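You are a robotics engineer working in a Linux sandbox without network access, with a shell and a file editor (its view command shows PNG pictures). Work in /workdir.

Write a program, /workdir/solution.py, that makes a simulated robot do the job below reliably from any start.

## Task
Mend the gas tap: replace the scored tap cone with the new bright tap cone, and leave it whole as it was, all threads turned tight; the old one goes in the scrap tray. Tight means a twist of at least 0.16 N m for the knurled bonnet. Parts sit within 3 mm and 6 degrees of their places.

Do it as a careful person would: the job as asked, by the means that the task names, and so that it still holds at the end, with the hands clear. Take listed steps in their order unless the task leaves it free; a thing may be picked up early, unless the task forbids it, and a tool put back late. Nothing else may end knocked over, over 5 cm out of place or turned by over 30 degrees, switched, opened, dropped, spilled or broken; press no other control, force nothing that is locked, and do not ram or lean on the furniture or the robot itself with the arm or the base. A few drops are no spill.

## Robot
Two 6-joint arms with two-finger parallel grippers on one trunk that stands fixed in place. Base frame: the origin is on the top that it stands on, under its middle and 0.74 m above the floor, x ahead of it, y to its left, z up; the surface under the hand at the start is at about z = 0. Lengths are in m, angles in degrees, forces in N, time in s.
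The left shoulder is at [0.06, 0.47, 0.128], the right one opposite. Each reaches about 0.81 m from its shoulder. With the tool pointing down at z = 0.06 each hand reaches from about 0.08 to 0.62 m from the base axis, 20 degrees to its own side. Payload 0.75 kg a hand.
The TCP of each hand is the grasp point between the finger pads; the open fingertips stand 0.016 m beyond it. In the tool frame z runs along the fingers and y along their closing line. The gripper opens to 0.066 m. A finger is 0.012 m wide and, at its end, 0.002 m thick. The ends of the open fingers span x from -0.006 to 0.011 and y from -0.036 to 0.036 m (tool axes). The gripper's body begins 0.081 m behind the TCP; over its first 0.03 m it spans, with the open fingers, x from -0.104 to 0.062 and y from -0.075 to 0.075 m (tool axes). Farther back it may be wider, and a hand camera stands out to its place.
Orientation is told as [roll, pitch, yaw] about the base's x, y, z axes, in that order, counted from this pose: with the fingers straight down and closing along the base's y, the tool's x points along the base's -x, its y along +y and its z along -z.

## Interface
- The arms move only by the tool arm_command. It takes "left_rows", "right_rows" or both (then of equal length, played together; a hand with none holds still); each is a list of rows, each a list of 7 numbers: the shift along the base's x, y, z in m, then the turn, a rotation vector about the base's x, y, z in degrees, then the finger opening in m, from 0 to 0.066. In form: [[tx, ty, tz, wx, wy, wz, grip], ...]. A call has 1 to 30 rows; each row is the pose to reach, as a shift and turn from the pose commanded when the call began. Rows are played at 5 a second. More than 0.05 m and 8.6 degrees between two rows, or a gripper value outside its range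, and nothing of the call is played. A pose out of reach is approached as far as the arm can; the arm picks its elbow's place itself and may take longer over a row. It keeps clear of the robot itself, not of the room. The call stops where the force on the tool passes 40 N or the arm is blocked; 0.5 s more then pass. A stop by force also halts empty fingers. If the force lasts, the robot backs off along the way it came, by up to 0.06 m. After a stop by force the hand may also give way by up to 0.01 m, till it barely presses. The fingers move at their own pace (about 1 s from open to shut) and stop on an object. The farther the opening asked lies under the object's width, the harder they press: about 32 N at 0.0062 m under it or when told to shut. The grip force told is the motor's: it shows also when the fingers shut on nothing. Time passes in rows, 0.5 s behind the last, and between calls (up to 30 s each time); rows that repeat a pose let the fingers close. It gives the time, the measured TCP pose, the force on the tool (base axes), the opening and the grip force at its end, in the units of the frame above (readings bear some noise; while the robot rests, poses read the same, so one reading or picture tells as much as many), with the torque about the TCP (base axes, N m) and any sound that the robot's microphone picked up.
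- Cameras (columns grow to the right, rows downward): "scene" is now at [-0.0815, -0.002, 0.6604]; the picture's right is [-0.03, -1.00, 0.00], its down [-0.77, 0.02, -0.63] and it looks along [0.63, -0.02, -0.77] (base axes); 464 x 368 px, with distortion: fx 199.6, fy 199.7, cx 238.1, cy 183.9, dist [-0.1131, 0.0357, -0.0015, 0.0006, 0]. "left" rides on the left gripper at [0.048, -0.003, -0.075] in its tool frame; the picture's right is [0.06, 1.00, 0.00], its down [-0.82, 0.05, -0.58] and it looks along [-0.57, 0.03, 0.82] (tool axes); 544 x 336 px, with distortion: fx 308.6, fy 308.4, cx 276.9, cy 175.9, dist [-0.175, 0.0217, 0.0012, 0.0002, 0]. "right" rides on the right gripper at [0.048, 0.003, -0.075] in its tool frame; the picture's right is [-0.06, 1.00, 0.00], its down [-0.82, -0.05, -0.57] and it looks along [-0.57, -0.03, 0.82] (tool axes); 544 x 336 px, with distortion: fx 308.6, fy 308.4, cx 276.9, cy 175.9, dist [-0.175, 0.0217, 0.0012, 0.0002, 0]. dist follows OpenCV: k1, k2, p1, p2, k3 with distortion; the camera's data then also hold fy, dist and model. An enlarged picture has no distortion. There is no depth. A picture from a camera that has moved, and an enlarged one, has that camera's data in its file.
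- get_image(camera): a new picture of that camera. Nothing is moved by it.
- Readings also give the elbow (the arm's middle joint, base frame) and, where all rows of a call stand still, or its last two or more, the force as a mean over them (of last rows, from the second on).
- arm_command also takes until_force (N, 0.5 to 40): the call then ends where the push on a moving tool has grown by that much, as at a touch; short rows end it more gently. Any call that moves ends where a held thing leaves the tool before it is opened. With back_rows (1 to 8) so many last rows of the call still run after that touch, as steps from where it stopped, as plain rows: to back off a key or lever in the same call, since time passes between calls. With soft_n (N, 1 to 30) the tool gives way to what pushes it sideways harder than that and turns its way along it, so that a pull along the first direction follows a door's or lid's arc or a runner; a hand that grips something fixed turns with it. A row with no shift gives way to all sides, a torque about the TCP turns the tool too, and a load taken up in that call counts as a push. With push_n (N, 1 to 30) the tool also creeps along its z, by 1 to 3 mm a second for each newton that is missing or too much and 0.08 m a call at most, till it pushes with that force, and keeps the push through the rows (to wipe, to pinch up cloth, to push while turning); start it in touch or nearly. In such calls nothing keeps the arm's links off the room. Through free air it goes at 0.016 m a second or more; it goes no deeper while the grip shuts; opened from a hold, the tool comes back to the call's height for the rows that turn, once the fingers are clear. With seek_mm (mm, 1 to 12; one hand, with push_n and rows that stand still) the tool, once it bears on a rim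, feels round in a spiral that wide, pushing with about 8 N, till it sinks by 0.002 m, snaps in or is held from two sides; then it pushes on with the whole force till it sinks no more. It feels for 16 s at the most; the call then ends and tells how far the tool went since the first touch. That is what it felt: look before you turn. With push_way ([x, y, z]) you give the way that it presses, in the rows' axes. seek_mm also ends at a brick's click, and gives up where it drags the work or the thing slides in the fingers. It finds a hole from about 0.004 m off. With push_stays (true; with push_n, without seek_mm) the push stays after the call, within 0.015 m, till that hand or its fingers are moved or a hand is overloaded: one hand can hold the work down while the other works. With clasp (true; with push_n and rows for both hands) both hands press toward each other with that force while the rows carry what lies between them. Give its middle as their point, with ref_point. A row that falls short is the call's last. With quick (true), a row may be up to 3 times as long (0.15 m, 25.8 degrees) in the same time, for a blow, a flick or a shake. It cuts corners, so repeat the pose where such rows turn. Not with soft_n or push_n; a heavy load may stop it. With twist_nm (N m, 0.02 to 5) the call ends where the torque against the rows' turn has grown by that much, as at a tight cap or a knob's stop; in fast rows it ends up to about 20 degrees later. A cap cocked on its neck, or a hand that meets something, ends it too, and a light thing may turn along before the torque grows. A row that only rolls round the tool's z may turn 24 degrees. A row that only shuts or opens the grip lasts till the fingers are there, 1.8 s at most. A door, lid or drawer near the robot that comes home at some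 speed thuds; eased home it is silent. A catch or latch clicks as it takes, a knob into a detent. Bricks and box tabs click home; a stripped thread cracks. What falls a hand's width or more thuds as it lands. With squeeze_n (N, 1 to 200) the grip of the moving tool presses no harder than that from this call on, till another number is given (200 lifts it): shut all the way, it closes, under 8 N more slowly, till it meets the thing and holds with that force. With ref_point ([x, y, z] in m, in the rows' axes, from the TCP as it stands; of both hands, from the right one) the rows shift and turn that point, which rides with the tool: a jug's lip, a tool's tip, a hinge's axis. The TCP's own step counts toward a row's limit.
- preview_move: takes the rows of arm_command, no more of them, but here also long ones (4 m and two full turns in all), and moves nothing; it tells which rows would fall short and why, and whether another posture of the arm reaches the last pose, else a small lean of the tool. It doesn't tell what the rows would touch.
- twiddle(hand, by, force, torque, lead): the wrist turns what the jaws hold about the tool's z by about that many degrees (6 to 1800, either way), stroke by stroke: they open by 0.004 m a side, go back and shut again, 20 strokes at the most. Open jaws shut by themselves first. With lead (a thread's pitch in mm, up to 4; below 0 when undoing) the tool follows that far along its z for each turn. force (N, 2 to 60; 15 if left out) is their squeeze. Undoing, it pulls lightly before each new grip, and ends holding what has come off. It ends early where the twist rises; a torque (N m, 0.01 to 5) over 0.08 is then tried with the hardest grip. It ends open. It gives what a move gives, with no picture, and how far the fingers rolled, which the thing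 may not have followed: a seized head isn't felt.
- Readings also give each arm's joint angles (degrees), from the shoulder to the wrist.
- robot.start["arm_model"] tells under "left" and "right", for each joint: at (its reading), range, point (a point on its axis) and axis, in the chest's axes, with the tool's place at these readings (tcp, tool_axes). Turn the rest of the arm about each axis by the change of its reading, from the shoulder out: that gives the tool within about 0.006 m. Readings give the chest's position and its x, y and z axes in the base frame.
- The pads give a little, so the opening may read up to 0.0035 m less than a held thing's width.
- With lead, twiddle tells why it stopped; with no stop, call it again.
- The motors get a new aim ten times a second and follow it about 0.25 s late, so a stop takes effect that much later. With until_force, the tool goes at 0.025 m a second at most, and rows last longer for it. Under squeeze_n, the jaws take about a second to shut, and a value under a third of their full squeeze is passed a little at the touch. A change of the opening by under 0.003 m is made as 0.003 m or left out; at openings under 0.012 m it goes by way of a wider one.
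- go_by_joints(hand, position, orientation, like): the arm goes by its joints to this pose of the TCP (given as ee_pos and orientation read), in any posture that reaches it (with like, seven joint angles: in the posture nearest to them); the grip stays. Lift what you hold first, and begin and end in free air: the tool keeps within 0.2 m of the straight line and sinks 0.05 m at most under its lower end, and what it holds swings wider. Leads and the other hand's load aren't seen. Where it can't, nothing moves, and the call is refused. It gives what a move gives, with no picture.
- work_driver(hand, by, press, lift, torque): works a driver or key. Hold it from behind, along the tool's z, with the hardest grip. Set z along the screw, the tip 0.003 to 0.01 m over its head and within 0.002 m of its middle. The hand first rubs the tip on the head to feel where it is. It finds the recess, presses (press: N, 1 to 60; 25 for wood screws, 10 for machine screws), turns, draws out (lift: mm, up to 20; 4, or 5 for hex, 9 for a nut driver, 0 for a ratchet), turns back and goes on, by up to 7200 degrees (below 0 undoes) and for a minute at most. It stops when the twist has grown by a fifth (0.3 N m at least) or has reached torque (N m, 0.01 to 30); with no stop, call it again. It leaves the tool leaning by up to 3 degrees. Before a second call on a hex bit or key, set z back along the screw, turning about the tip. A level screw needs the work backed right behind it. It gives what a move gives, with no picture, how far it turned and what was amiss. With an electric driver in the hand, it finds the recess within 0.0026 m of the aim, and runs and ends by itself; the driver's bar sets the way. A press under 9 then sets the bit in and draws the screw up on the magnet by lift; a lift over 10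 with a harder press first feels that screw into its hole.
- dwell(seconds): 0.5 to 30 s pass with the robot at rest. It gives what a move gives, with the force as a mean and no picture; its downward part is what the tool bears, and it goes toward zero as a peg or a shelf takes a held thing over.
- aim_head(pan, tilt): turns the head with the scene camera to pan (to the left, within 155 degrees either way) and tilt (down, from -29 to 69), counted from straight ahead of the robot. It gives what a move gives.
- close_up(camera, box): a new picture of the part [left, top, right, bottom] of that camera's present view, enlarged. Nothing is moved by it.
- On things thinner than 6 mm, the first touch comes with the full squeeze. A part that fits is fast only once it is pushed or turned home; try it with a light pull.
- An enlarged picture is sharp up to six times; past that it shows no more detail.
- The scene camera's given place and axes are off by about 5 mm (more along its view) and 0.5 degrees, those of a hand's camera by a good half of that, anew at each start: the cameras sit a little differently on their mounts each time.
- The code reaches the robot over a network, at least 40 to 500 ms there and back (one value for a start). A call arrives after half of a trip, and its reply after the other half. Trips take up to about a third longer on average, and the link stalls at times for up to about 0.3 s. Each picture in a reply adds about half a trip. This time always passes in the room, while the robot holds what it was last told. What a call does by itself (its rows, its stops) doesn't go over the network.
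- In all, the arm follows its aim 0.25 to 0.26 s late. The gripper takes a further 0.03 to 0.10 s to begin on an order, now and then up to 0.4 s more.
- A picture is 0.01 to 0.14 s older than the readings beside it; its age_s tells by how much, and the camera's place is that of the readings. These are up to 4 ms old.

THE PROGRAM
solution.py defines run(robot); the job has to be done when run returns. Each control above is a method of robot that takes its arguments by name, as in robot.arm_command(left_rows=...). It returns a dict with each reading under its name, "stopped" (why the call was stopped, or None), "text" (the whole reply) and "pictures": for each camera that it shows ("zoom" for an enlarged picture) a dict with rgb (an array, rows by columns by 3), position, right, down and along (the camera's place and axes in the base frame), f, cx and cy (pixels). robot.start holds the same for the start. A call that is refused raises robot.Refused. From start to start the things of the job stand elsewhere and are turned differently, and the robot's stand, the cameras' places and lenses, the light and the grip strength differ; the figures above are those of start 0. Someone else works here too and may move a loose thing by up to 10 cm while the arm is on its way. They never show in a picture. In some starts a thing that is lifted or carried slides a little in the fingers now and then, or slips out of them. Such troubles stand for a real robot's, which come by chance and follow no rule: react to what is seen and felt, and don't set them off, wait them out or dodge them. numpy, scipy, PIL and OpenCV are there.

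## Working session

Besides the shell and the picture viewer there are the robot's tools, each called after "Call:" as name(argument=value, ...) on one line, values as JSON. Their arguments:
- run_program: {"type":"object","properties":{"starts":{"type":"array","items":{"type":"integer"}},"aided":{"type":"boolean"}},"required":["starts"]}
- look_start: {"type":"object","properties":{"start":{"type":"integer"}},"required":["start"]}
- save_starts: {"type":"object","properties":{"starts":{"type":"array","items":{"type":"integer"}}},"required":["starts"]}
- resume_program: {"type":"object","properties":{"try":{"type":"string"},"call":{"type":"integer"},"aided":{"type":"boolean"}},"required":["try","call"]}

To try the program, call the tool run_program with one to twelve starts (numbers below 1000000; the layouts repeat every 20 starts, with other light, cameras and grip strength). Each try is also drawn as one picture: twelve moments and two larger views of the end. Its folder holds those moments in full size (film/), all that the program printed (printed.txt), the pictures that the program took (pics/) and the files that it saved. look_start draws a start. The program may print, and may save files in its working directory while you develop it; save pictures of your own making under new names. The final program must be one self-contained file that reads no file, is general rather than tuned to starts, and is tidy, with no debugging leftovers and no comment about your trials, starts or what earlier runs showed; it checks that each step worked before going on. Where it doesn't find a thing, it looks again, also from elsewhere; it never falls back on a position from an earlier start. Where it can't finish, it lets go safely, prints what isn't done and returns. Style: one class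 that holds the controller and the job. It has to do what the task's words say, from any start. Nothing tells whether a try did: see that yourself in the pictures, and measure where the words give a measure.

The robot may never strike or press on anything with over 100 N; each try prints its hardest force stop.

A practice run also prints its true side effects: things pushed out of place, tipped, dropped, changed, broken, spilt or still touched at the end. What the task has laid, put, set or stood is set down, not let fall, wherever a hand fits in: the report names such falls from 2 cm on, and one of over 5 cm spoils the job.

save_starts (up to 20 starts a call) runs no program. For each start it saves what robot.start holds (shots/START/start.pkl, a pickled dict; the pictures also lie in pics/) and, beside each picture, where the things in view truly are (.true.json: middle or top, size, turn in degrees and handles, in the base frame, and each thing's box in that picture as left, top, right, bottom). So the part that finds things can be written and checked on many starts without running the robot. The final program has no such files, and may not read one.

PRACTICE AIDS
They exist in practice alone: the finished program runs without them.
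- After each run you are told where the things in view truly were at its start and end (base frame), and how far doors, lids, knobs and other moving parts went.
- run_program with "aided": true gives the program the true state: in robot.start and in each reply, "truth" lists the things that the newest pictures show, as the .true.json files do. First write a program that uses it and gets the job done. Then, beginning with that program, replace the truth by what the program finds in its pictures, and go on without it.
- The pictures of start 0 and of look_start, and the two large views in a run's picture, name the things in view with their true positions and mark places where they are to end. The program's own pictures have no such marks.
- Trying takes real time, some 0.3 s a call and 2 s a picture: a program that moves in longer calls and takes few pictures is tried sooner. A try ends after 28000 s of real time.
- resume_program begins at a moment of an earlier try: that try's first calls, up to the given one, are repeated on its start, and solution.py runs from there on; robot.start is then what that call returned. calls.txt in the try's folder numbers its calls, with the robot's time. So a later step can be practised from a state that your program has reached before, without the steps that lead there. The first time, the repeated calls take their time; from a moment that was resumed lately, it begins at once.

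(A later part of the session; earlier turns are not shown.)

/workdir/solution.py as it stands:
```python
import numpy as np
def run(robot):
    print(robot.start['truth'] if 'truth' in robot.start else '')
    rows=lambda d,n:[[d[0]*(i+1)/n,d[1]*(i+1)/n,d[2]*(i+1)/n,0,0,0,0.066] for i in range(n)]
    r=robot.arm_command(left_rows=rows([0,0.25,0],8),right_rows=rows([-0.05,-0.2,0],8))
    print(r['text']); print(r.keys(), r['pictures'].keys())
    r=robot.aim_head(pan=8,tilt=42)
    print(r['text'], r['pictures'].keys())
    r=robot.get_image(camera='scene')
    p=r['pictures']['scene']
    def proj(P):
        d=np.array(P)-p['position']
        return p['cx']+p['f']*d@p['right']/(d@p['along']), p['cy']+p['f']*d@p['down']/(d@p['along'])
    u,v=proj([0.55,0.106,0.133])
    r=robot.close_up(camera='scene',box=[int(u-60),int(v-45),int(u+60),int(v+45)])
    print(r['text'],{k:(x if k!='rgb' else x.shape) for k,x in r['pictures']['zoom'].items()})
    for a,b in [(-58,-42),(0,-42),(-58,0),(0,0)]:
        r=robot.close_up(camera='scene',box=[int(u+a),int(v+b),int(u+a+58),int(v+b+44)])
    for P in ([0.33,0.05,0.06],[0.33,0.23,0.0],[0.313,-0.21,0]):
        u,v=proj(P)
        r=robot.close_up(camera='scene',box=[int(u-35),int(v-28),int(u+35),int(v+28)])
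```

```bash
cd /workdir; ls -R runs/003_start0; cat runs/003_start0/calls.txt; head -c 1500 runs/003_start0/printed.txt; cat > mont.py <<'E'
import sys
from PIL import Image, ImageDraw
def mont(files,cols,out,scale=1.0,crop=None):
    ims=[Image.open(f).convert('RGB') for f in files]
    if crop: ims=[i.crop(crop) for i in ims]
    ims=[i.resize((int(i.width*scale),int(i.height*scale)),Image.LANCZOS) for i in ims]
    w=max(i.width for i in ims);h=max(i.height for i in ims)
    W=Image.new('RGB',(w*cols,h*((len(ims)+cols-1)//cols)))
    d=ImageDraw.Draw(W)
    for k,i in enumerate(ims):
        W.paste(i,(w*(k%cols),h*(k//cols)))
        d.text((w*(k%cols)+3,h*(k//cols)+3),files[k].split('/')[-1],fill=(255,255,0))
    W.save(out)
if __name__=='__main__':
    mont(sys.argv[3:],int(sys.argv[1]),'/tmp/m.png',float(sys.argv[2]))
E
python3 mont.py 3 1.3 runs/003_start0/pics/*zoom*.png
```

```text
runs/003_start0:
calls.txt
film
film.png
pics
printed.txt
solution.py

runs/003_start0/film:
00_0s.png
01_0s.png
02_0s.png
03_4s.png
04_4s.png
05_4s.png
06_4s.png
07_4s.png
08_4s.png
09_9s.png
10_9s.png
11_9s.png

runs/003_start0/pics:
000_left.json
000_left.png
000_right.json
000_right.png
000_scene.json
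000_scene.png
003_scene.json
003_scene.png
004_zoom.json
004_zoom.png
005_zoom.json
005_zoom.png
006_zoom.json
006_zoom.png
007_zoom.json
007_zoom.png
008_zoom.json
008_zoom.png
009_zoom.json
009_zoom.png
010_zoom.json
010_zoom.png
011_zoom.json
011_zoom.png
1 2.3 s arm_command
2 3.8 s aim_head
3 4.1 s get_image
4 4.7 s close_up
5 5.2 s close_up
6 5.8 s close_up
7 6.3 s close_up
8 6.8 s close_up
9 7.4 s close_up
10 8.0 s close_up
11 8.5 s close_up
[{'name': 'bright tap cone', 'centre': [0.42, 0.033, 0.024], 'size': [0.022, 0.022, 0.048], 'yaw': -86.0, 'tilt': 0, 'foot_top_z': [0.0, 0.048]}, {'name': 'knurled bonnet', 'centre': [0.33, 0.05, 0.079], 'size': [0.04, 0.04, 0.039], 'yaw': -90.0, 'tilt': 0, 'foot_top_z': [0.06, 0.099]}, {'name': 'tap knob', 'centre': [0.33, 0.05, 0.127], 'size': [0.036, 0.036, 0.022], 'yaw': -90.0, 'tilt': 0, 'foot_top_z': [0.116, 0.138]}, {'name': 'scrap tray', 'top': [0.313, -0.21, 0.006], 'size': [0.132, 0.102], 'yaw': -57.0}, {'name': 'scrap tray', 'centre': [0.313, -0.21, 0.018], 'size': [0.16, 0.13, 0.035], 'yaw': -57.0, 'tilt': 0, 'foot_top_z': [0.0, 0.035]}, {'name': 'leaflet', 'centre': [0.564, 0.106, 0.133], 'size': [0.42, 0.193, 0.265], 'yaw': -92.0, 'tilt': 0, 'foot_top_z': [0.0, 0.265]}]
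clock: 2.3
left_ee_pos: [0.2716, 0.36, 0.3029]
left_orientation: [0.2, 0.7, -0.1]
left_wrist_force: [5.6, -2.7, 4.6]
left_moment: [-0.08, -0.17, -0.04]
left_finger_gap: 0.066
left_grasp_force: 0.1
left_joint angles: [27.3, -20.7, 0.0, 96.6, 0.2, 104.8, 27.3]
left_elbow: [0.0149, 0.493, 0.43]
right_ee_pos: [0.2916, -0.2953, 0.2646]
right_orientation: [-0.6, 0.9, 0.1]
right_wrist_force: [4.8, 5.0, 4.1]
right_moment: [-0.11, 0.13, -0.01]
right_finger_gap: 0.066
right_grasp_force: 0.1
right_joint angles: [37.0, -12.1, 0.0, 96.3, 0.0, 96.9, 36.9]
right_elbow: [0.056, -0.4728, 0.4339]
left joints allow a turn about the tool's z of: [200.0, -140.0]
right joints allow a turn about the tool's z of: [130.0
```

View /tmp/m.png

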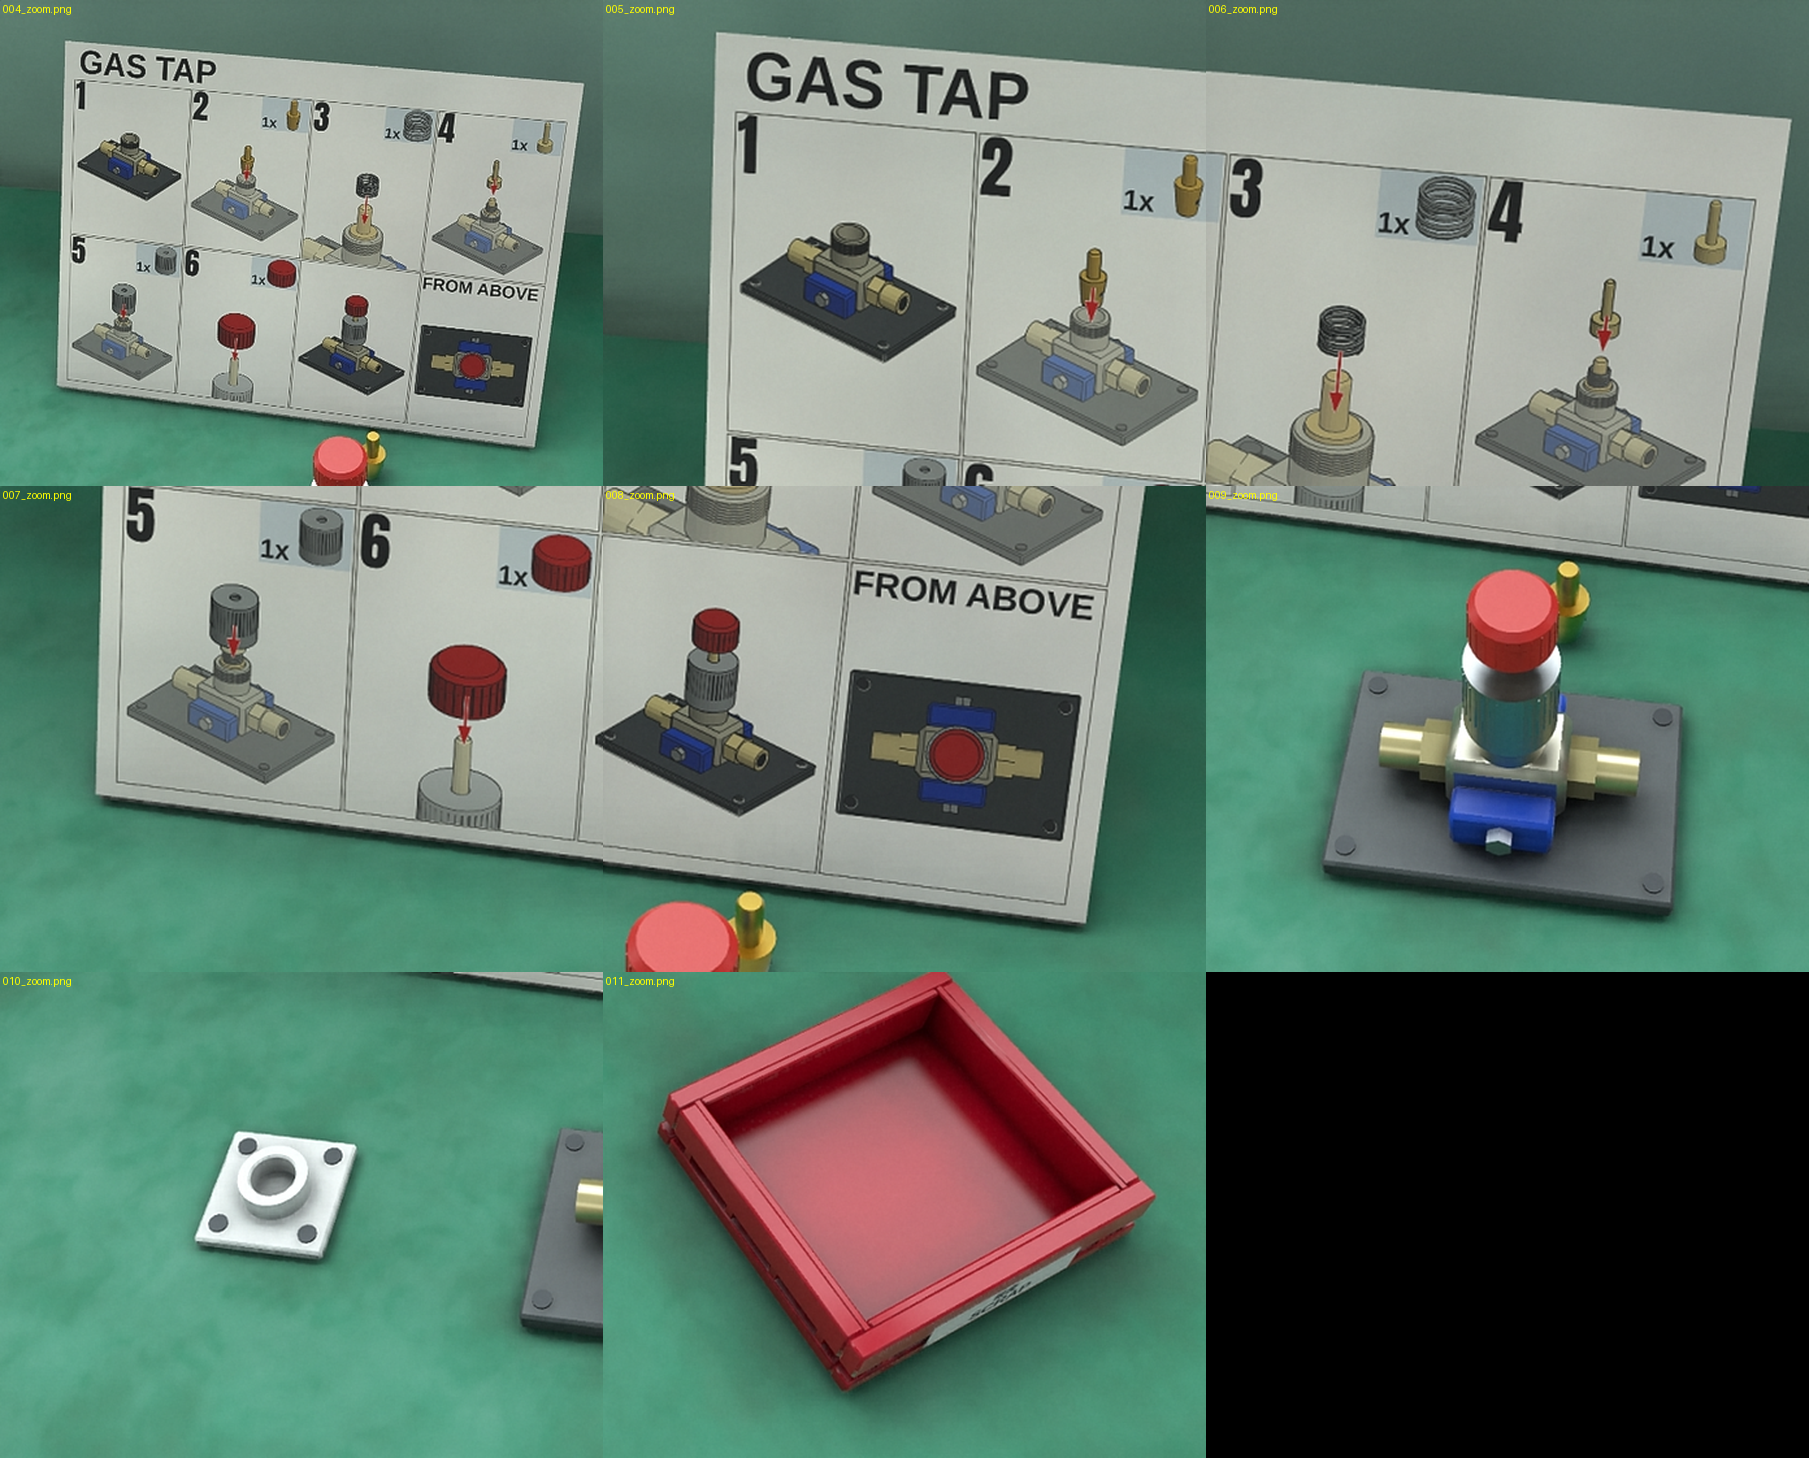

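```bash
cd /workdir; mkdir -p dev; cat > dev/lib0.py <<'E'
import numpy as np, pickle, math
from scipy.spatial.transform import Rotation as Rot
R0=np.diag([-1.,1.,-1.])
def rv(v): return Rot.from_rotvec(np.radians(v)).as_matrix()
def tool(yaw=0,tilt=0):
    return rv([0,0,yaw])@rv([0,-tilt,0])@R0
class Dev:
    def __init__(s,robot):
        s.robot=robot; s.last=robot.start; s.log=[]
        s.cmd={h:s.pose(h) for h in('left','right')}
        s.grip={h:s.last[h+'_finger_gap'] for h in('left','right')}
    def pose(s,h):
        return np.array(s.last[h+'_ee_pos']),Rot.from_euler('xyz',s.last[h+'_orientation'],degrees=True).as_matrix()@R0
    def call(s,name,**k):
        r=getattr(s.robot,name)(**k)
        if 'left_ee_pos' in r: s.last=r
        return r
    def show(s,h,tag=''):
        r=s.last
        print(tag,'t',r['clock'],h,r[h+'_ee_pos'],r[h+'_orientation'],'F',r[h+'_wrist_force'],'M',r[h+'_moment'],'gap',r[h+'_finger_gap'],r[h+'_grasp_force'],'stop',r['stopped'])
        extra=[l for l in r['text'].split('\n') if not l.startswith(('clock','left_','right_','chest','head','left joints','right joints'))]
        if extra: print('    ',extra)
    def rel(s,h,d=(0,0,0),w=(0,0,0),g=None,step=0.03,hold=0,**k):
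        d=np.array(d,float);w=np.array(w,float)
        if g is not None: s.grip[h]=g
        n=max(1,int(math.ceil(max(np.linalg.norm(d)/step,np.linalg.norm(w)/8.0))))
        rows=[list(d*(i+1)/n)+list(w*(i+1)/n)+[s.grip[h]] for i in range(n)]
        rows+=[rows[-1]]*hold
        rows=[[float(x) for x in r] for r in rows]
        r=s.call('arm_command',**{h+'_rows':rows},**k)
        p,R=s.cmd[h]; s.cmd[h]=(p+d,rv(w)@R)
        if r['stopped']: s.cmd[h]=s.pose(h)
        return r
    def go(s,h,p,R=None,g=None,**k):
        p0,Rc=s.cmd[h]
        w=np.zeros(3) if R is None else np.degrees(Rot.from_matrix(R@Rc.T).as_rotvec())
        return s.rel(h,np.array(p)-p0,w,g,**k)
    def pic(s,cam,box=None,tag=''):
        r=s.call('get_image',camera=cam) if box is None else s.call('close_up',camera=cam,box=[int(b) for b in box])
        p=r['pictures'][cam if box is None else 'zoom']
        s.log.append(dict(tag=tag,cam=cam,box=box,pic=p,read={k:v for k,v in s.last.items() if k not in('pictures','text')},truth=r.get('truth')))
        return p
    def save(s): pickle.dump(s.log,open('log.pkl','wb'))
    def truth(s,name,r=None):
        for t in (r or s.robot.start)['truth']:
            if t['name']==name and 'centre' in t: return np.array(t['centre'])
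E
cat > dev/e1.py <<'E'
def run(robot):
    d=Dev(robot); h='left'
    T=np.array([0.33,0.05,0.])
    d.go('right',[0.29,-0.3,0.26])
    for tag,p,yaw,tilt in [('a',[-0.08,0,0.2],0,0),('b',[-0.03,0,0.18],0,0),('c',[0,0,0.165],0,0),('d',[-0.04,0.07,0.18],-57,0),('e',[0,0,0.165],-57,0),('f',[0,0.05,0.17],-90,0),('g',[-0.05,0.09,0.1],-57,25)]:
        d.go(h,T+p,tool(yaw,tilt),hold=2); d.show(h,tag); print('   cmd',d.cmd[h][0])
        d.pic(h,tag=tag)
        if tag in 'abd': d.pic(h,[136,0,408,168],tag=tag+'z')
    d.pic('scene',[150,140,260,230])
    d.go(h,T+[-0.05,0.09,0.2],tool(-57,0))
    d.go(h,T+[0,0,0.165],tool(-57,0),hold=2)
    for i in range(6):
        d.rel(h,[0.001,0,0],hold=2); d.show(h,'x+1')
    for i in range(6):
        d.rel(h,[-0.001,0,0],hold=2); d.show(h,'x-1')
    for i in range(5):
        d.rel(h,[0,0,0.001],hold=2); d.show(h,'z+1')
    d.call('dwell',seconds=3); d.show(h,'dwell')
    d.call('dwell',seconds=3); d.show(h,'dwell')
    d.rel(h,g=0.0,hold=5); d.show(h,'shut'); d.pic(h,tag='shut')
    d.rel(h,g=0.02,hold=5); d.show(h,'20'); d.pic(h,tag='20')
    d.rel(h,g=0.04,hold=5); d.show(h,'40'); d.pic(h,tag='40')
    d.save()
E
cat dev/lib0.py dev/e1.py > solution.py
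```

```text
(no output)
```

Call:
run_program(starts=[0], aided=true)

```text
start 0: the program ran to its end; ended at 69 s after 46 calls; force stops 0; side effects: none; picture: runs/004_start0/film.png
truly, at the start (base frame, m): bright tap cone middle [0.42, 0.033, 0.024], turned -86.0 degrees; knurled bonnet middle [0.33, 0.05, 0.079], turned -90.0 degrees; tap knob middle [0.33, 0.05, 0.127], turned -90.0 degrees; scrap tray top [0.313, -0.21, 0.006], turned -57.0 degrees; scrap tray middle [0.313, -0.21, 0.018], turned -57.0 degrees; leaflet middle [0.564, 0.106, 0.133], turned -92.0 degrees
truly, at the end (base frame, m): bright tap cone middle [0.42, 0.033, 0.024], turned -86.0 degrees; knurled bonnet middle [0.33, 0.05, 0.079], turned -90.0 degrees; tap knob middle [0.33, 0.05, 0.127], turned -90.0 degrees; scrap tray top [0.313, -0.21, 0.006], turned -57.0 degrees; leaflet middle [0.564, 0.106, 0.133], turned -92.0 degrees; scrap tray middle [0.313, -0.21, 0.018], turned -57.0 degrees
.0536, 0.1665] [-1.1, 0.2, -57.1] F [-8.0, 10.0, -3.9] M [-0.19, -0.03, -0.01] gap 0.066 0.0 stop None
x+1 t 32.5 left [0.3307, 0.0538, 0.1667] [-1.1, 0.3, -57.1] F [-7.6, 10.2, -3.8] M [-0.18, -0.08, 0.04] gap 0.066 0.0 stop None
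x+1 t 34.0 left [0.3312, 0.0537, 0.1664] [-1.1, 0.3, -57.1] F [-7.0, 9.5, -3.1] M [-0.15, -0.05, 0.0] gap 0.066 0.1 stop None
x+1 t 35.5 left [0.333, 0.0533, 0.1667] [-1.1, 0.3, -57.1] F [-7.7, 10.0, -3.5] M [-0.2, -0.07, 0.02] gap 0.066 0.0 stop None
x-1 t 36.9 left [0.3331, 0.0532, 0.1667] [-1.1, 0.3, -57.1] F [-2.4, 3.2, -0.1] M [-0.02, 0.03, 0.01] gap 0.066 0.0 stop None
x-1 t 38.5 left [0.3331, 0.0532, 0.1665] [-1.1, 0.3, -57.1] F [-0.1, 0.3, 1.1] M [0.13, 0.05, 0.0] gap 0.066 0.1 stop None
x-1 t 39.9 left [0.3328, 0.0529, 0.1662] [-1.1, 0.3, -57.1] F [2.9, -3.7, 3.6] M [0.15, 0.1, -0.02] gap 0.066 0.1 stop None
x-1 t 41.4 left [0.3322, 0.0528, 0.1659] [-1.1, 0.3, -57.1] F [1.1, -1.1, 2.7] M [0.05, 0.09, -0.02] gap 0.066 0.3 stop None
x-1 t 42.8 left [0.3312, 0.0526, 0.1648] [-1.1, 0.5, -57.1] F [2.5, -3.9, 3.1] M [0.17, 0.13, 0.0] gap 0.066 0.0 stop None
x-1 t 44.3 left [0.3303, 0.0529, 0.1623] [-1.1, 0.7, -57.1] F [3.3, -6.0, 3.4] M [0.17, 0.1, -0.04] gap 0.066 0.0 stop None
z+1 t 45.7 left [0.33, 0.0528, 0.1622] [-1.1, 0.8, -57.1] F [0.1, 1.0, -0.8] M [-0.12, -0.05, 0.01] gap 0.066 0.2 stop None
z+1 t 47.2 left [0.3292, 0.0529, 0.1623] [-1.1, 0.8, -57.1] F [-0.9, 3.5, -2.7] M [-0.15, -0.09, -0.02] gap 0.066 0.0 stop None
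z+1 t 48.6 left [0.3291, 0.053, 0.1626] [-1.1, 0.9, -57.1] F [-2.3, 4.3, -2.6] M [-0.18, -0.05, 0.0] gap 0.066 0.0 stop None
z+1 t 50.1 left [0.3288, 0.0537, 0.163] [-1.1, 1.1, -57.1] F [-3.9, 5.5, -2.7] M [-0.18, -0.07, -0.03] gap 0.066 0.1 stop None
z+1 t 51.6 left [0.3289, 0.0535, 0.1644] [-1.0, 1.0, -57.1] F [-5.5, 7.7, -4.1] M [-0.18, -0.07, -0.03] gap 0.066 0.1 stop None
dwell t 55.4 left [0.3287, 0.0528, 0.1653] [-1.0, 0.9, -57.1] F [-3.7, 3.9, -2.6] M [-0.13, -0.06, -0.04] gap 0.066 0.0 stop None
dwell t 59.3 left [0.3287, 0.0525, 0.1658] [-1.0, 0.8, -57.1] F [-1.8, 3.0, -1.5] M [-0.14, -0.03, 0.01] gap 0.066 0.1 stop None
shut t 62.2 left [0.3288, 0.0526, 0.1691] [-0.9, 0.9, -57.2] F [-5.0, 9.0, -4.2] M [-0.12, -0.11, -0.03] gap 0.0 23.2 stop None
20 t 65.2 left [0.3295, 0.0519, 0.1688] [-0.9, 0.6, -57.2] F [-2.0, 1.0, -1.2] M [0.01, -0.07, -0.02] gap 0.0201 0.0 stop None
40 t 68.2 left [0.3294, 0.0519, 0.1685] [-1.0, 0.6, -57.2] F [0.9, -2.0, 1.0] M [0.08, -0.04, -0.01] gap 0.0399 0.1 stop None
```

```bash
cd /workdir; head -24 runs/004_start0/printed.txt; ls runs/004_start0 runs/004_start0/pics | grep -v json; python3 mont.py 3 1.0 $(ls runs/004_start0/pics/*.png | grep -v 000_)
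```

```text
a t 4.2 left [0.2494, 0.0534, 0.209] [-0.6, -0.5, 0.2] F [1.0, -0.6, 3.4] M [0.13, 0.14, 0.01] gap 0.066 0.0 stop None
   cmd [0.25 0.05 0.2 ]
b t 6.9 left [0.2965, 0.0543, 0.1822] [0.2, -0.1, -0.1] F [-6.1, 9.3, -3.8] M [0.19, 0.06, 0.01] gap 0.066 0.1 stop None
   cmd [0.3  0.05 0.18]
c t 9.7 left [0.3272, 0.0532, 0.1672] [0.1, -0.1, -0.1] F [-6.2, 10.1, -3.4] M [0.1, -0.01, 0.0] gap 0.066 0.1 stop None
   cmd [0.33  0.05  0.165]
d t 13.1 left [0.2893, 0.1198, 0.1715] [-1.0, 1.8, -57.1] F [5.5, -8.7, 2.7] M [0.11, 0.09, 0.0] gap 0.066 0.0 stop None
   cmd [0.29 0.12 0.18]
e t 16.0 left [0.329, 0.0548, 0.1664] [-0.9, 0.3, -57.1] F [-6.5, 10.3, -4.5] M [-0.18, -0.07, 0.01] gap 0.066 0.1 stop None
   cmd [0.33  0.05  0.165]
f t 18.8 left [0.3291, 0.0994, 0.1589] [-2.4, 1.5, -90.1] F [6.3, -10.7, 2.0] M [0.06, 0.01, 0.0] gap 0.066 0.1 stop None
   cmd [0.33 0.1  0.17]
g t 21.8 left [0.277, 0.1424, 0.0955] [-1.2, -23.5, -57.2] F [4.5, -7.6, -0.6] M [0.21, 0.08, 0.0] gap 0.066 0.1 stop None
   cmd [0.28 0.14 0.1 ]
x+1 t 28.1 left [0.3293, 0.0541, 0.167] [-1.1, 0.2, -57.1] F [-3.8, 6.9, -1.7] M [0.0, -0.01, 0.01] gap 0.066 0.2 stop None
x+1 t 29.5 left [0.3294, 0.054, 0.167] [-1.1, 0.2, -57.1] F [-5.8, 7.4, -2.0] M [-0.09, -0.01, -0.03] gap 0.066 0.1 stop None
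x+1 t 31.0 left [0.33, 0.0536, 0.1665] [-1.1, 0.2, -57.1] F [-8.0, 10.0, -3.9] M [-0.19, -0.03, -0.01] gap 0.066 0.0 stop None
x+1 t 32.5 left [0.3307, 0.0538, 0.1667] [-1.1, 0.3, -57.1] F [-7.6, 10.2, -3.8] M [-0.18, -0.08, 0.04] gap 0.066 0.0 stop None
x+1 t 34.0 left [0.3312, 0.0537, 0.1664] [-1.1, 0.3, -57.1] F [-7.0, 9.5, -3.1] M [-0.15, -0.05, 0.0] gap 0.066 0.1 stop None
x+1 t 35.5 left [0.333, 0.0533, 0.1667] [-1.1, 0.3, -57.1] F [-7.7, 10.0, -3.5] M [-0.2, -0.07, 0.02] gap 0.066 0.0 stop None
x-1 t 36.9 left [0.3331, 0.0532, 0.1667] [-1.1, 0.3, -57.1] F [-2.4, 3.2, -0.1] M [-0.02, 0.03, 0.01] gap 0.066 0.0 stop None
x-1 t 38.5 left [0.3331, 0.0532, 0.1665] [-1.1, 0.3, -57.1] F [-0.1, 0.3, 1.1] M [0.13, 0.05, 0.0] gap 0.066 0.1 stop None
x-1 t 39.9 left [0.3328, 0.0529, 0.1662] [-1.1, 0.3, -57.1] F [2.9, -3.7, 3.6] M [0.15, 0.1, -0.02] gap 0.066 0.1 stop None
x-1 t 41.4 left [0.3322, 0.0528, 0.1659] [-1.1, 0.3, -57.1] F [1.1, -1.1, 2.7] M [0.05, 0.09, -0.02] gap 0.066 0.3 stop None
runs/004_start0:
calls.txt
film
film.png
log.pkl
pics
printed.txt
solution.py

runs/004_start0/pics:
000_left.png
000_right.png
000_scene.png
003_left.png
004_zoom.png
007_left.png
008_zoom.png
010_left.png
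013_left.png
014_zoom.png
016_left.png
019_left.png
021_left.png
022_zoom.png
052_left.png
054_left.png
057_left.png
```

View /tmp/m.png

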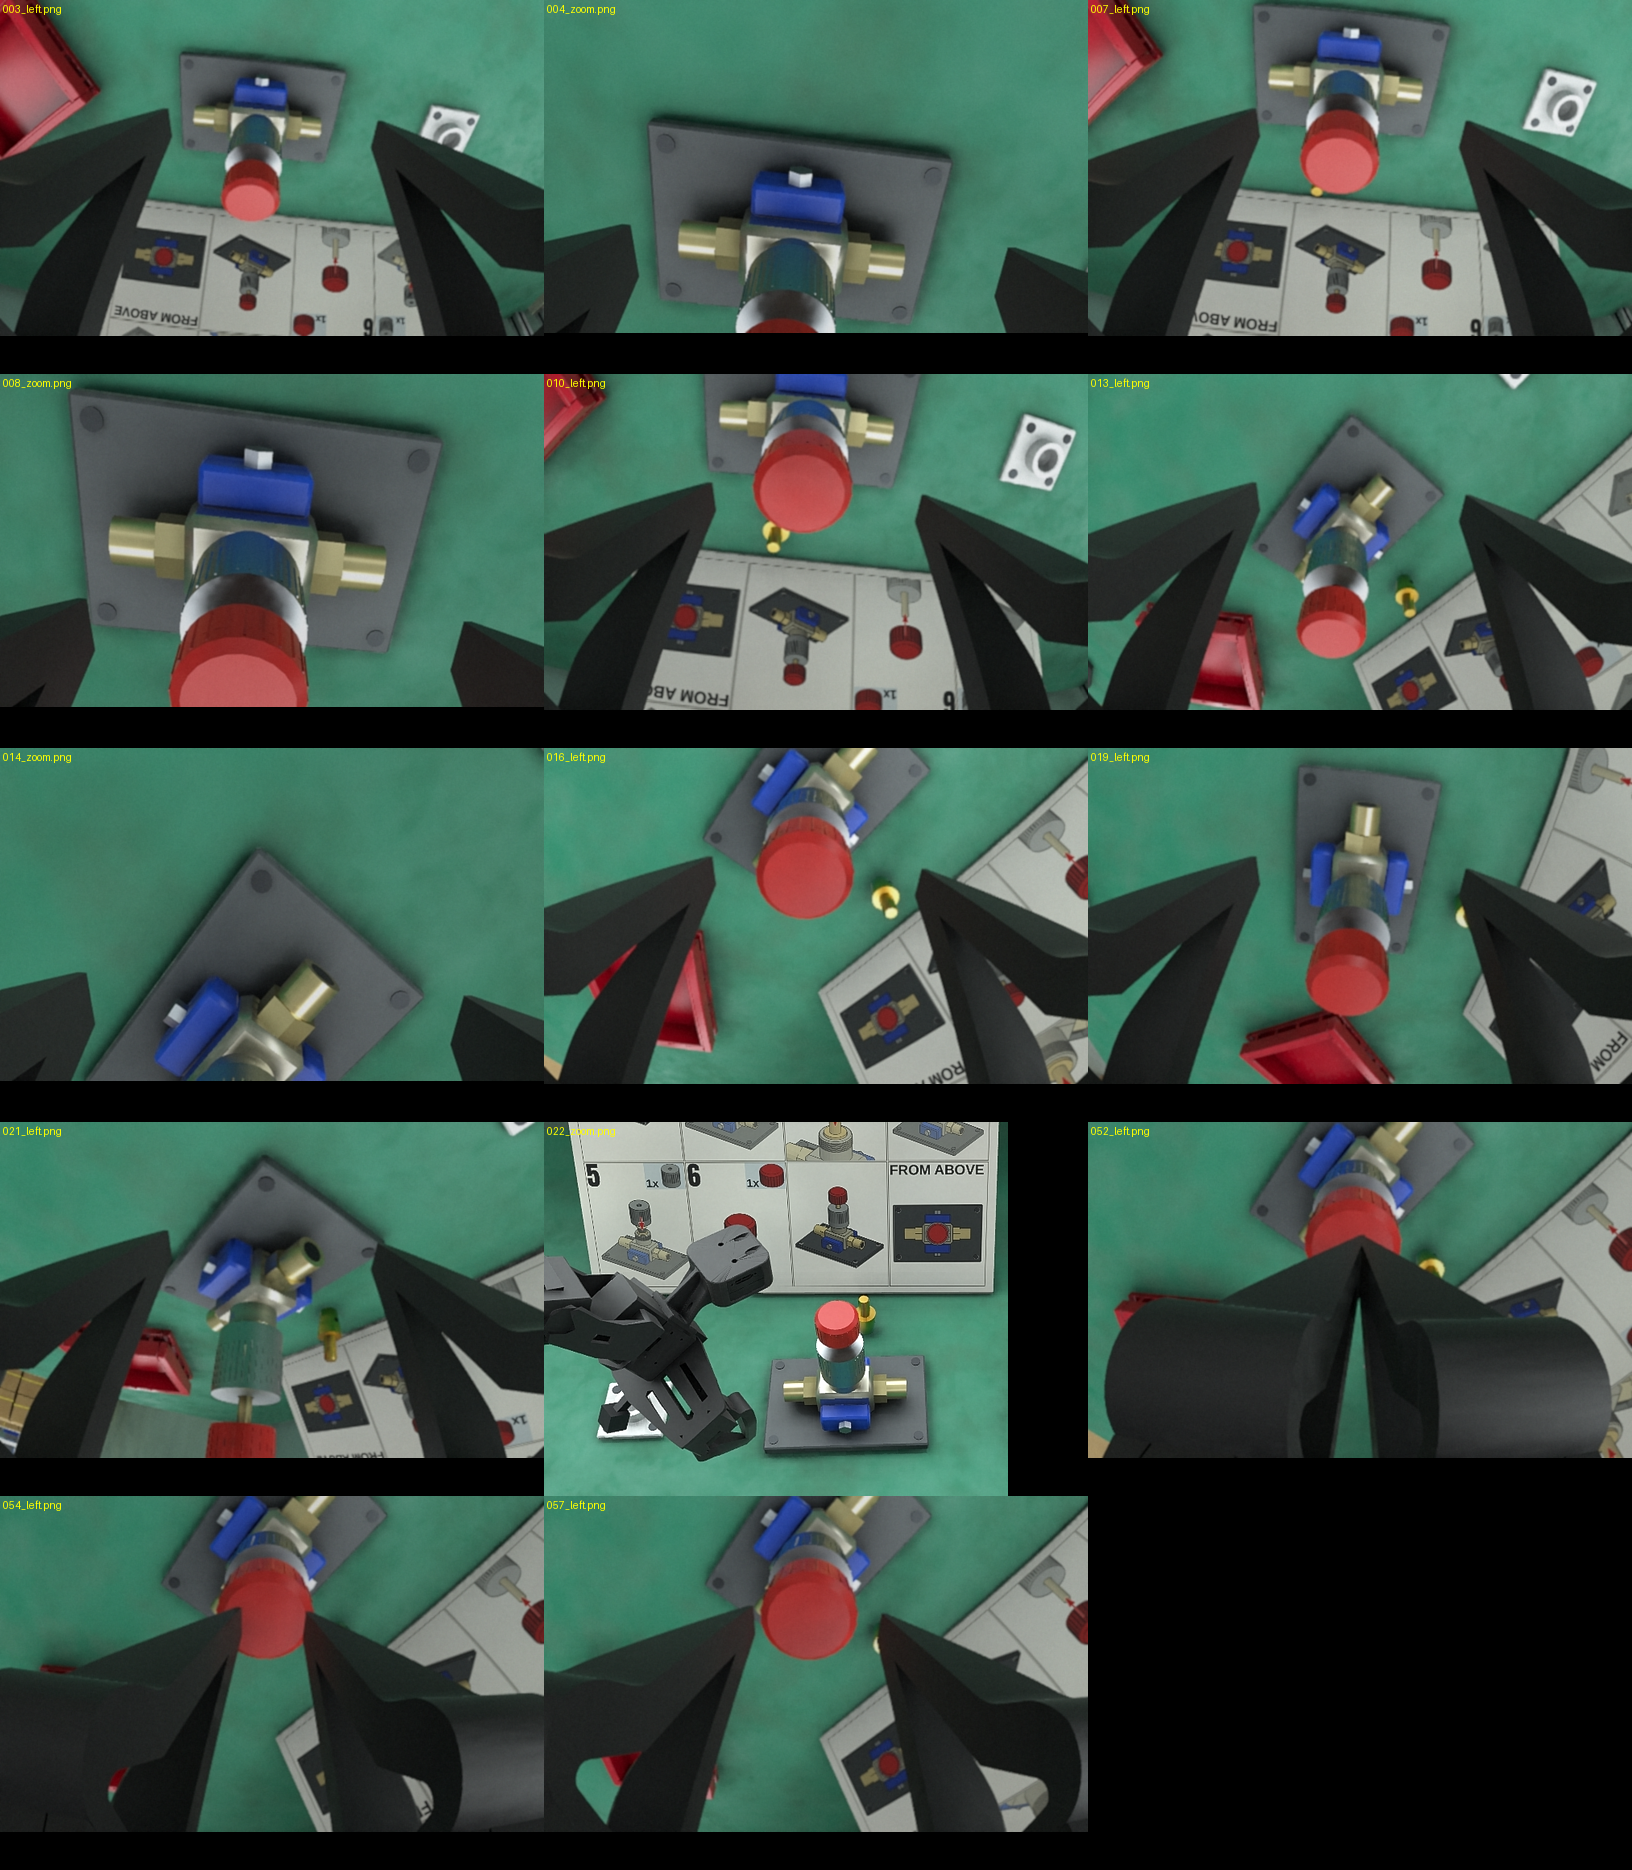

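```bash
cd /workdir; cat > dev/geo.py <<'E'
import numpy as np, json, cv2
from PIL import Image
def load(path):
    c=json.load(open(path.replace('.png','.json')))
    for k in('position','right','down','along'): c[k]=np.array(c[k])
    c['rgb']=np.array(Image.open(path).convert('RGB')); return c
def back(c,u,v,z):
    d=c['along']+(u-c['cx'])/c['f']*c['right']+(v-c['cy'])/c['f']*c['down']
    return c['position']+d*(z-c['position'][2])/d[2]
def grid(path,box,scale,out,step=10,gamma=1.0):
    im=Image.open(path).convert('RGB').crop(box)
    a=np.array(im.resize((im.width*scale,im.height*scale),Image.BICUBIC))
    a=(255*(a/255.)**gamma).astype(np.uint8)
    for x in range((box[0]+step-1)//step*step,box[2],step):
        X=int((x-box[0]+.5)*scale); cv2.line(a,(X,0),(X,8),(255,255,0),1)
        if x%(step*2)==0: cv2.putText(a,str(x),(X-12,20),0,0.4,(255,255,0),1)
    for y in range((box[1]+step-1)//step*step,box[3],step):
        Y=int((y-box[1]+.5)*scale); cv2.line(a,(0,Y),(8,Y),(255,255,0),1)
        if y%(step*2)==0: cv2.putText(a,str(y),(10,Y+4),0,0.4,(255,255,0),1)
    Image.fromarray(a).save(out)
E
cd dev; python3 -c "
from geo import *
c=load('../runs/003_start0/pics/009_zoom.png'); print({k:v for k,v in c.items() if k!='rgb'})
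for n,(u,v) in dict(c1=(1364,672),c2=(1682,708),c3=(1672,906),c4=(1325,863),s1=(1378,685),s2=(1662,717),s3=(1653,883),s4=(1345,845)).items():
    print(n,back(c,(u-1206)/1.3,(v-486)/1.3,0.008).round(4))
print(back(c,(1512-1206)/1.3,(603-486)/1.3,0.138))
c=load('../runs/003_start0/pics/010_zoom.png')
for n,(u,v) in dict(c1=(235,1132),c2=(356,1145),c3=(323,1253),c4=(196,1239),s1=(247,1146),s2=(333,1156),s3=(307,1234),s4=(218,1223)).items():
    print(n,back(c,(u)/1.3,(v-972)/1.3,0.004).round(4))
grid('../runs/003_start0/pics/009_zoom.png',(80,50,380,340),4,'/tmp/m.png',gamma=0.7)
"
```

```text
{'position': array([-0.0746,  0.0121,  0.673 ]), 'right': array([ 0.1404, -0.9901,  0.    ]), 'down': array([-0.6627, -0.094 , -0.743 ]), 'along': array([ 0.7356,  0.1043, -0.6693]), 'f': 1290.7, 'cx': 199.6, 'cy': -149.9, 'age_s': 0.096}
c1 [0.3831 0.1255 0.008 ]
c2 [ 0.3842 -0.0244  0.008 ]
c3 [ 0.2856 -0.0246  0.008 ]
c4 [0.2844 0.1239 0.008 ]
s1 [0.3768 0.1176 0.008 ]
s2 [ 0.378  -0.0154  0.008 ]
s3 [ 0.2949 -0.0161  0.008 ]
s4 [0.2939 0.1171 0.008 ]
[0.33378494 0.05144503 0.138     ]
c1 [0.3621 0.2824 0.004 ]
c2 [0.3631 0.2221 0.004 ]
c3 [0.3044 0.2209 0.004 ]
c4 [0.3032 0.2807 0.004 ]
s1 [0.3551 0.274  0.004 ]
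s2 [0.3555 0.2313 0.004 ]
s3 [0.3128 0.2311 0.004 ]
s4 [0.3126 0.2736 0.004 ]
```

View /tmp/m.png

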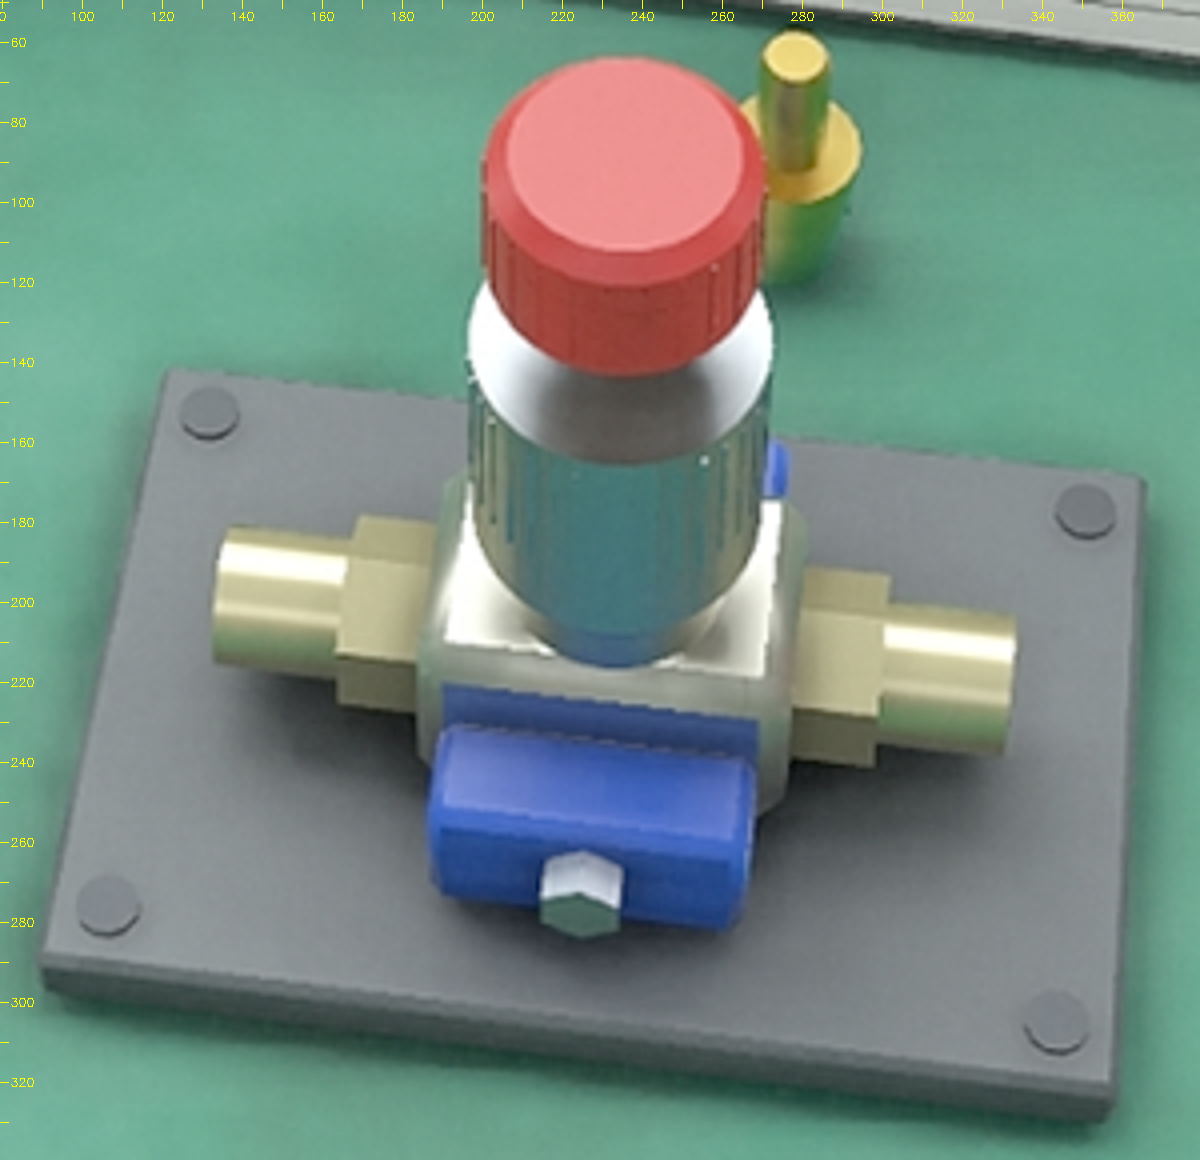

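```bash
cd /workdir; cat > dev/e2.py <<'E'
def run(robot):
    d=Dev(robot)
    T=d.truth('tap knob')*[1,1,0]
    rng=np.random.default_rng(1)
    park={'left':[0.22,0.33,0.26],'right':[0.22,-0.33,0.26]}
    for h,s in(('left',1),('right',-1)):
        d.go(h,park[h],tool(0))
    d.pic('scene',tag='scene')
    for h,s in(('left',1),('right',-1)):
        sh=np.array([0.06,0.47*s,0]); az=np.degrees(np.arctan2(*(T-sh)[[1,0]]))
        for k,(dy,back,z,tilt) in enumerate([(0,.12,.21,0),(0,.08,.19,0),(0,.05,.19,0),(0,.08,.19,0),(30,.08,.19,0),(60,.08,.19,0),(0,.08,.19,0),(-30,.08,.19,0),(-60,.08,.19,0),(0,.08,.19,0),(0,.12,.17,15),(0,.12,.12,15),(0,.12,.07,20),(0,.09,.10,0),(0,.09,.14,0),(0,.08,.19,0)]):
            yaw=az+dy*s
            u=np.array([np.cos(np.radians(yaw)),np.sin(np.radians(yaw)),0])
            p=T-u*back+[0,0,z]
            if np.linalg.norm((p-sh)[:2])>0.54: continue
            d.go(h,p,tool(yaw,tilt),hold=2); d.show(h,str(k))
            d.pic(h,tag=str(k)); d.log[-1]['cmd']=d.cmd[h]
        d.go(h,park[h],tool(0))
    d.log[0]['T']=T; d.log[0]['arm_model']=robot.start['arm_model']
    d.save()
E
cat dev/lib0.py dev/e2.py > solution.py
```

```text
(no output)
```

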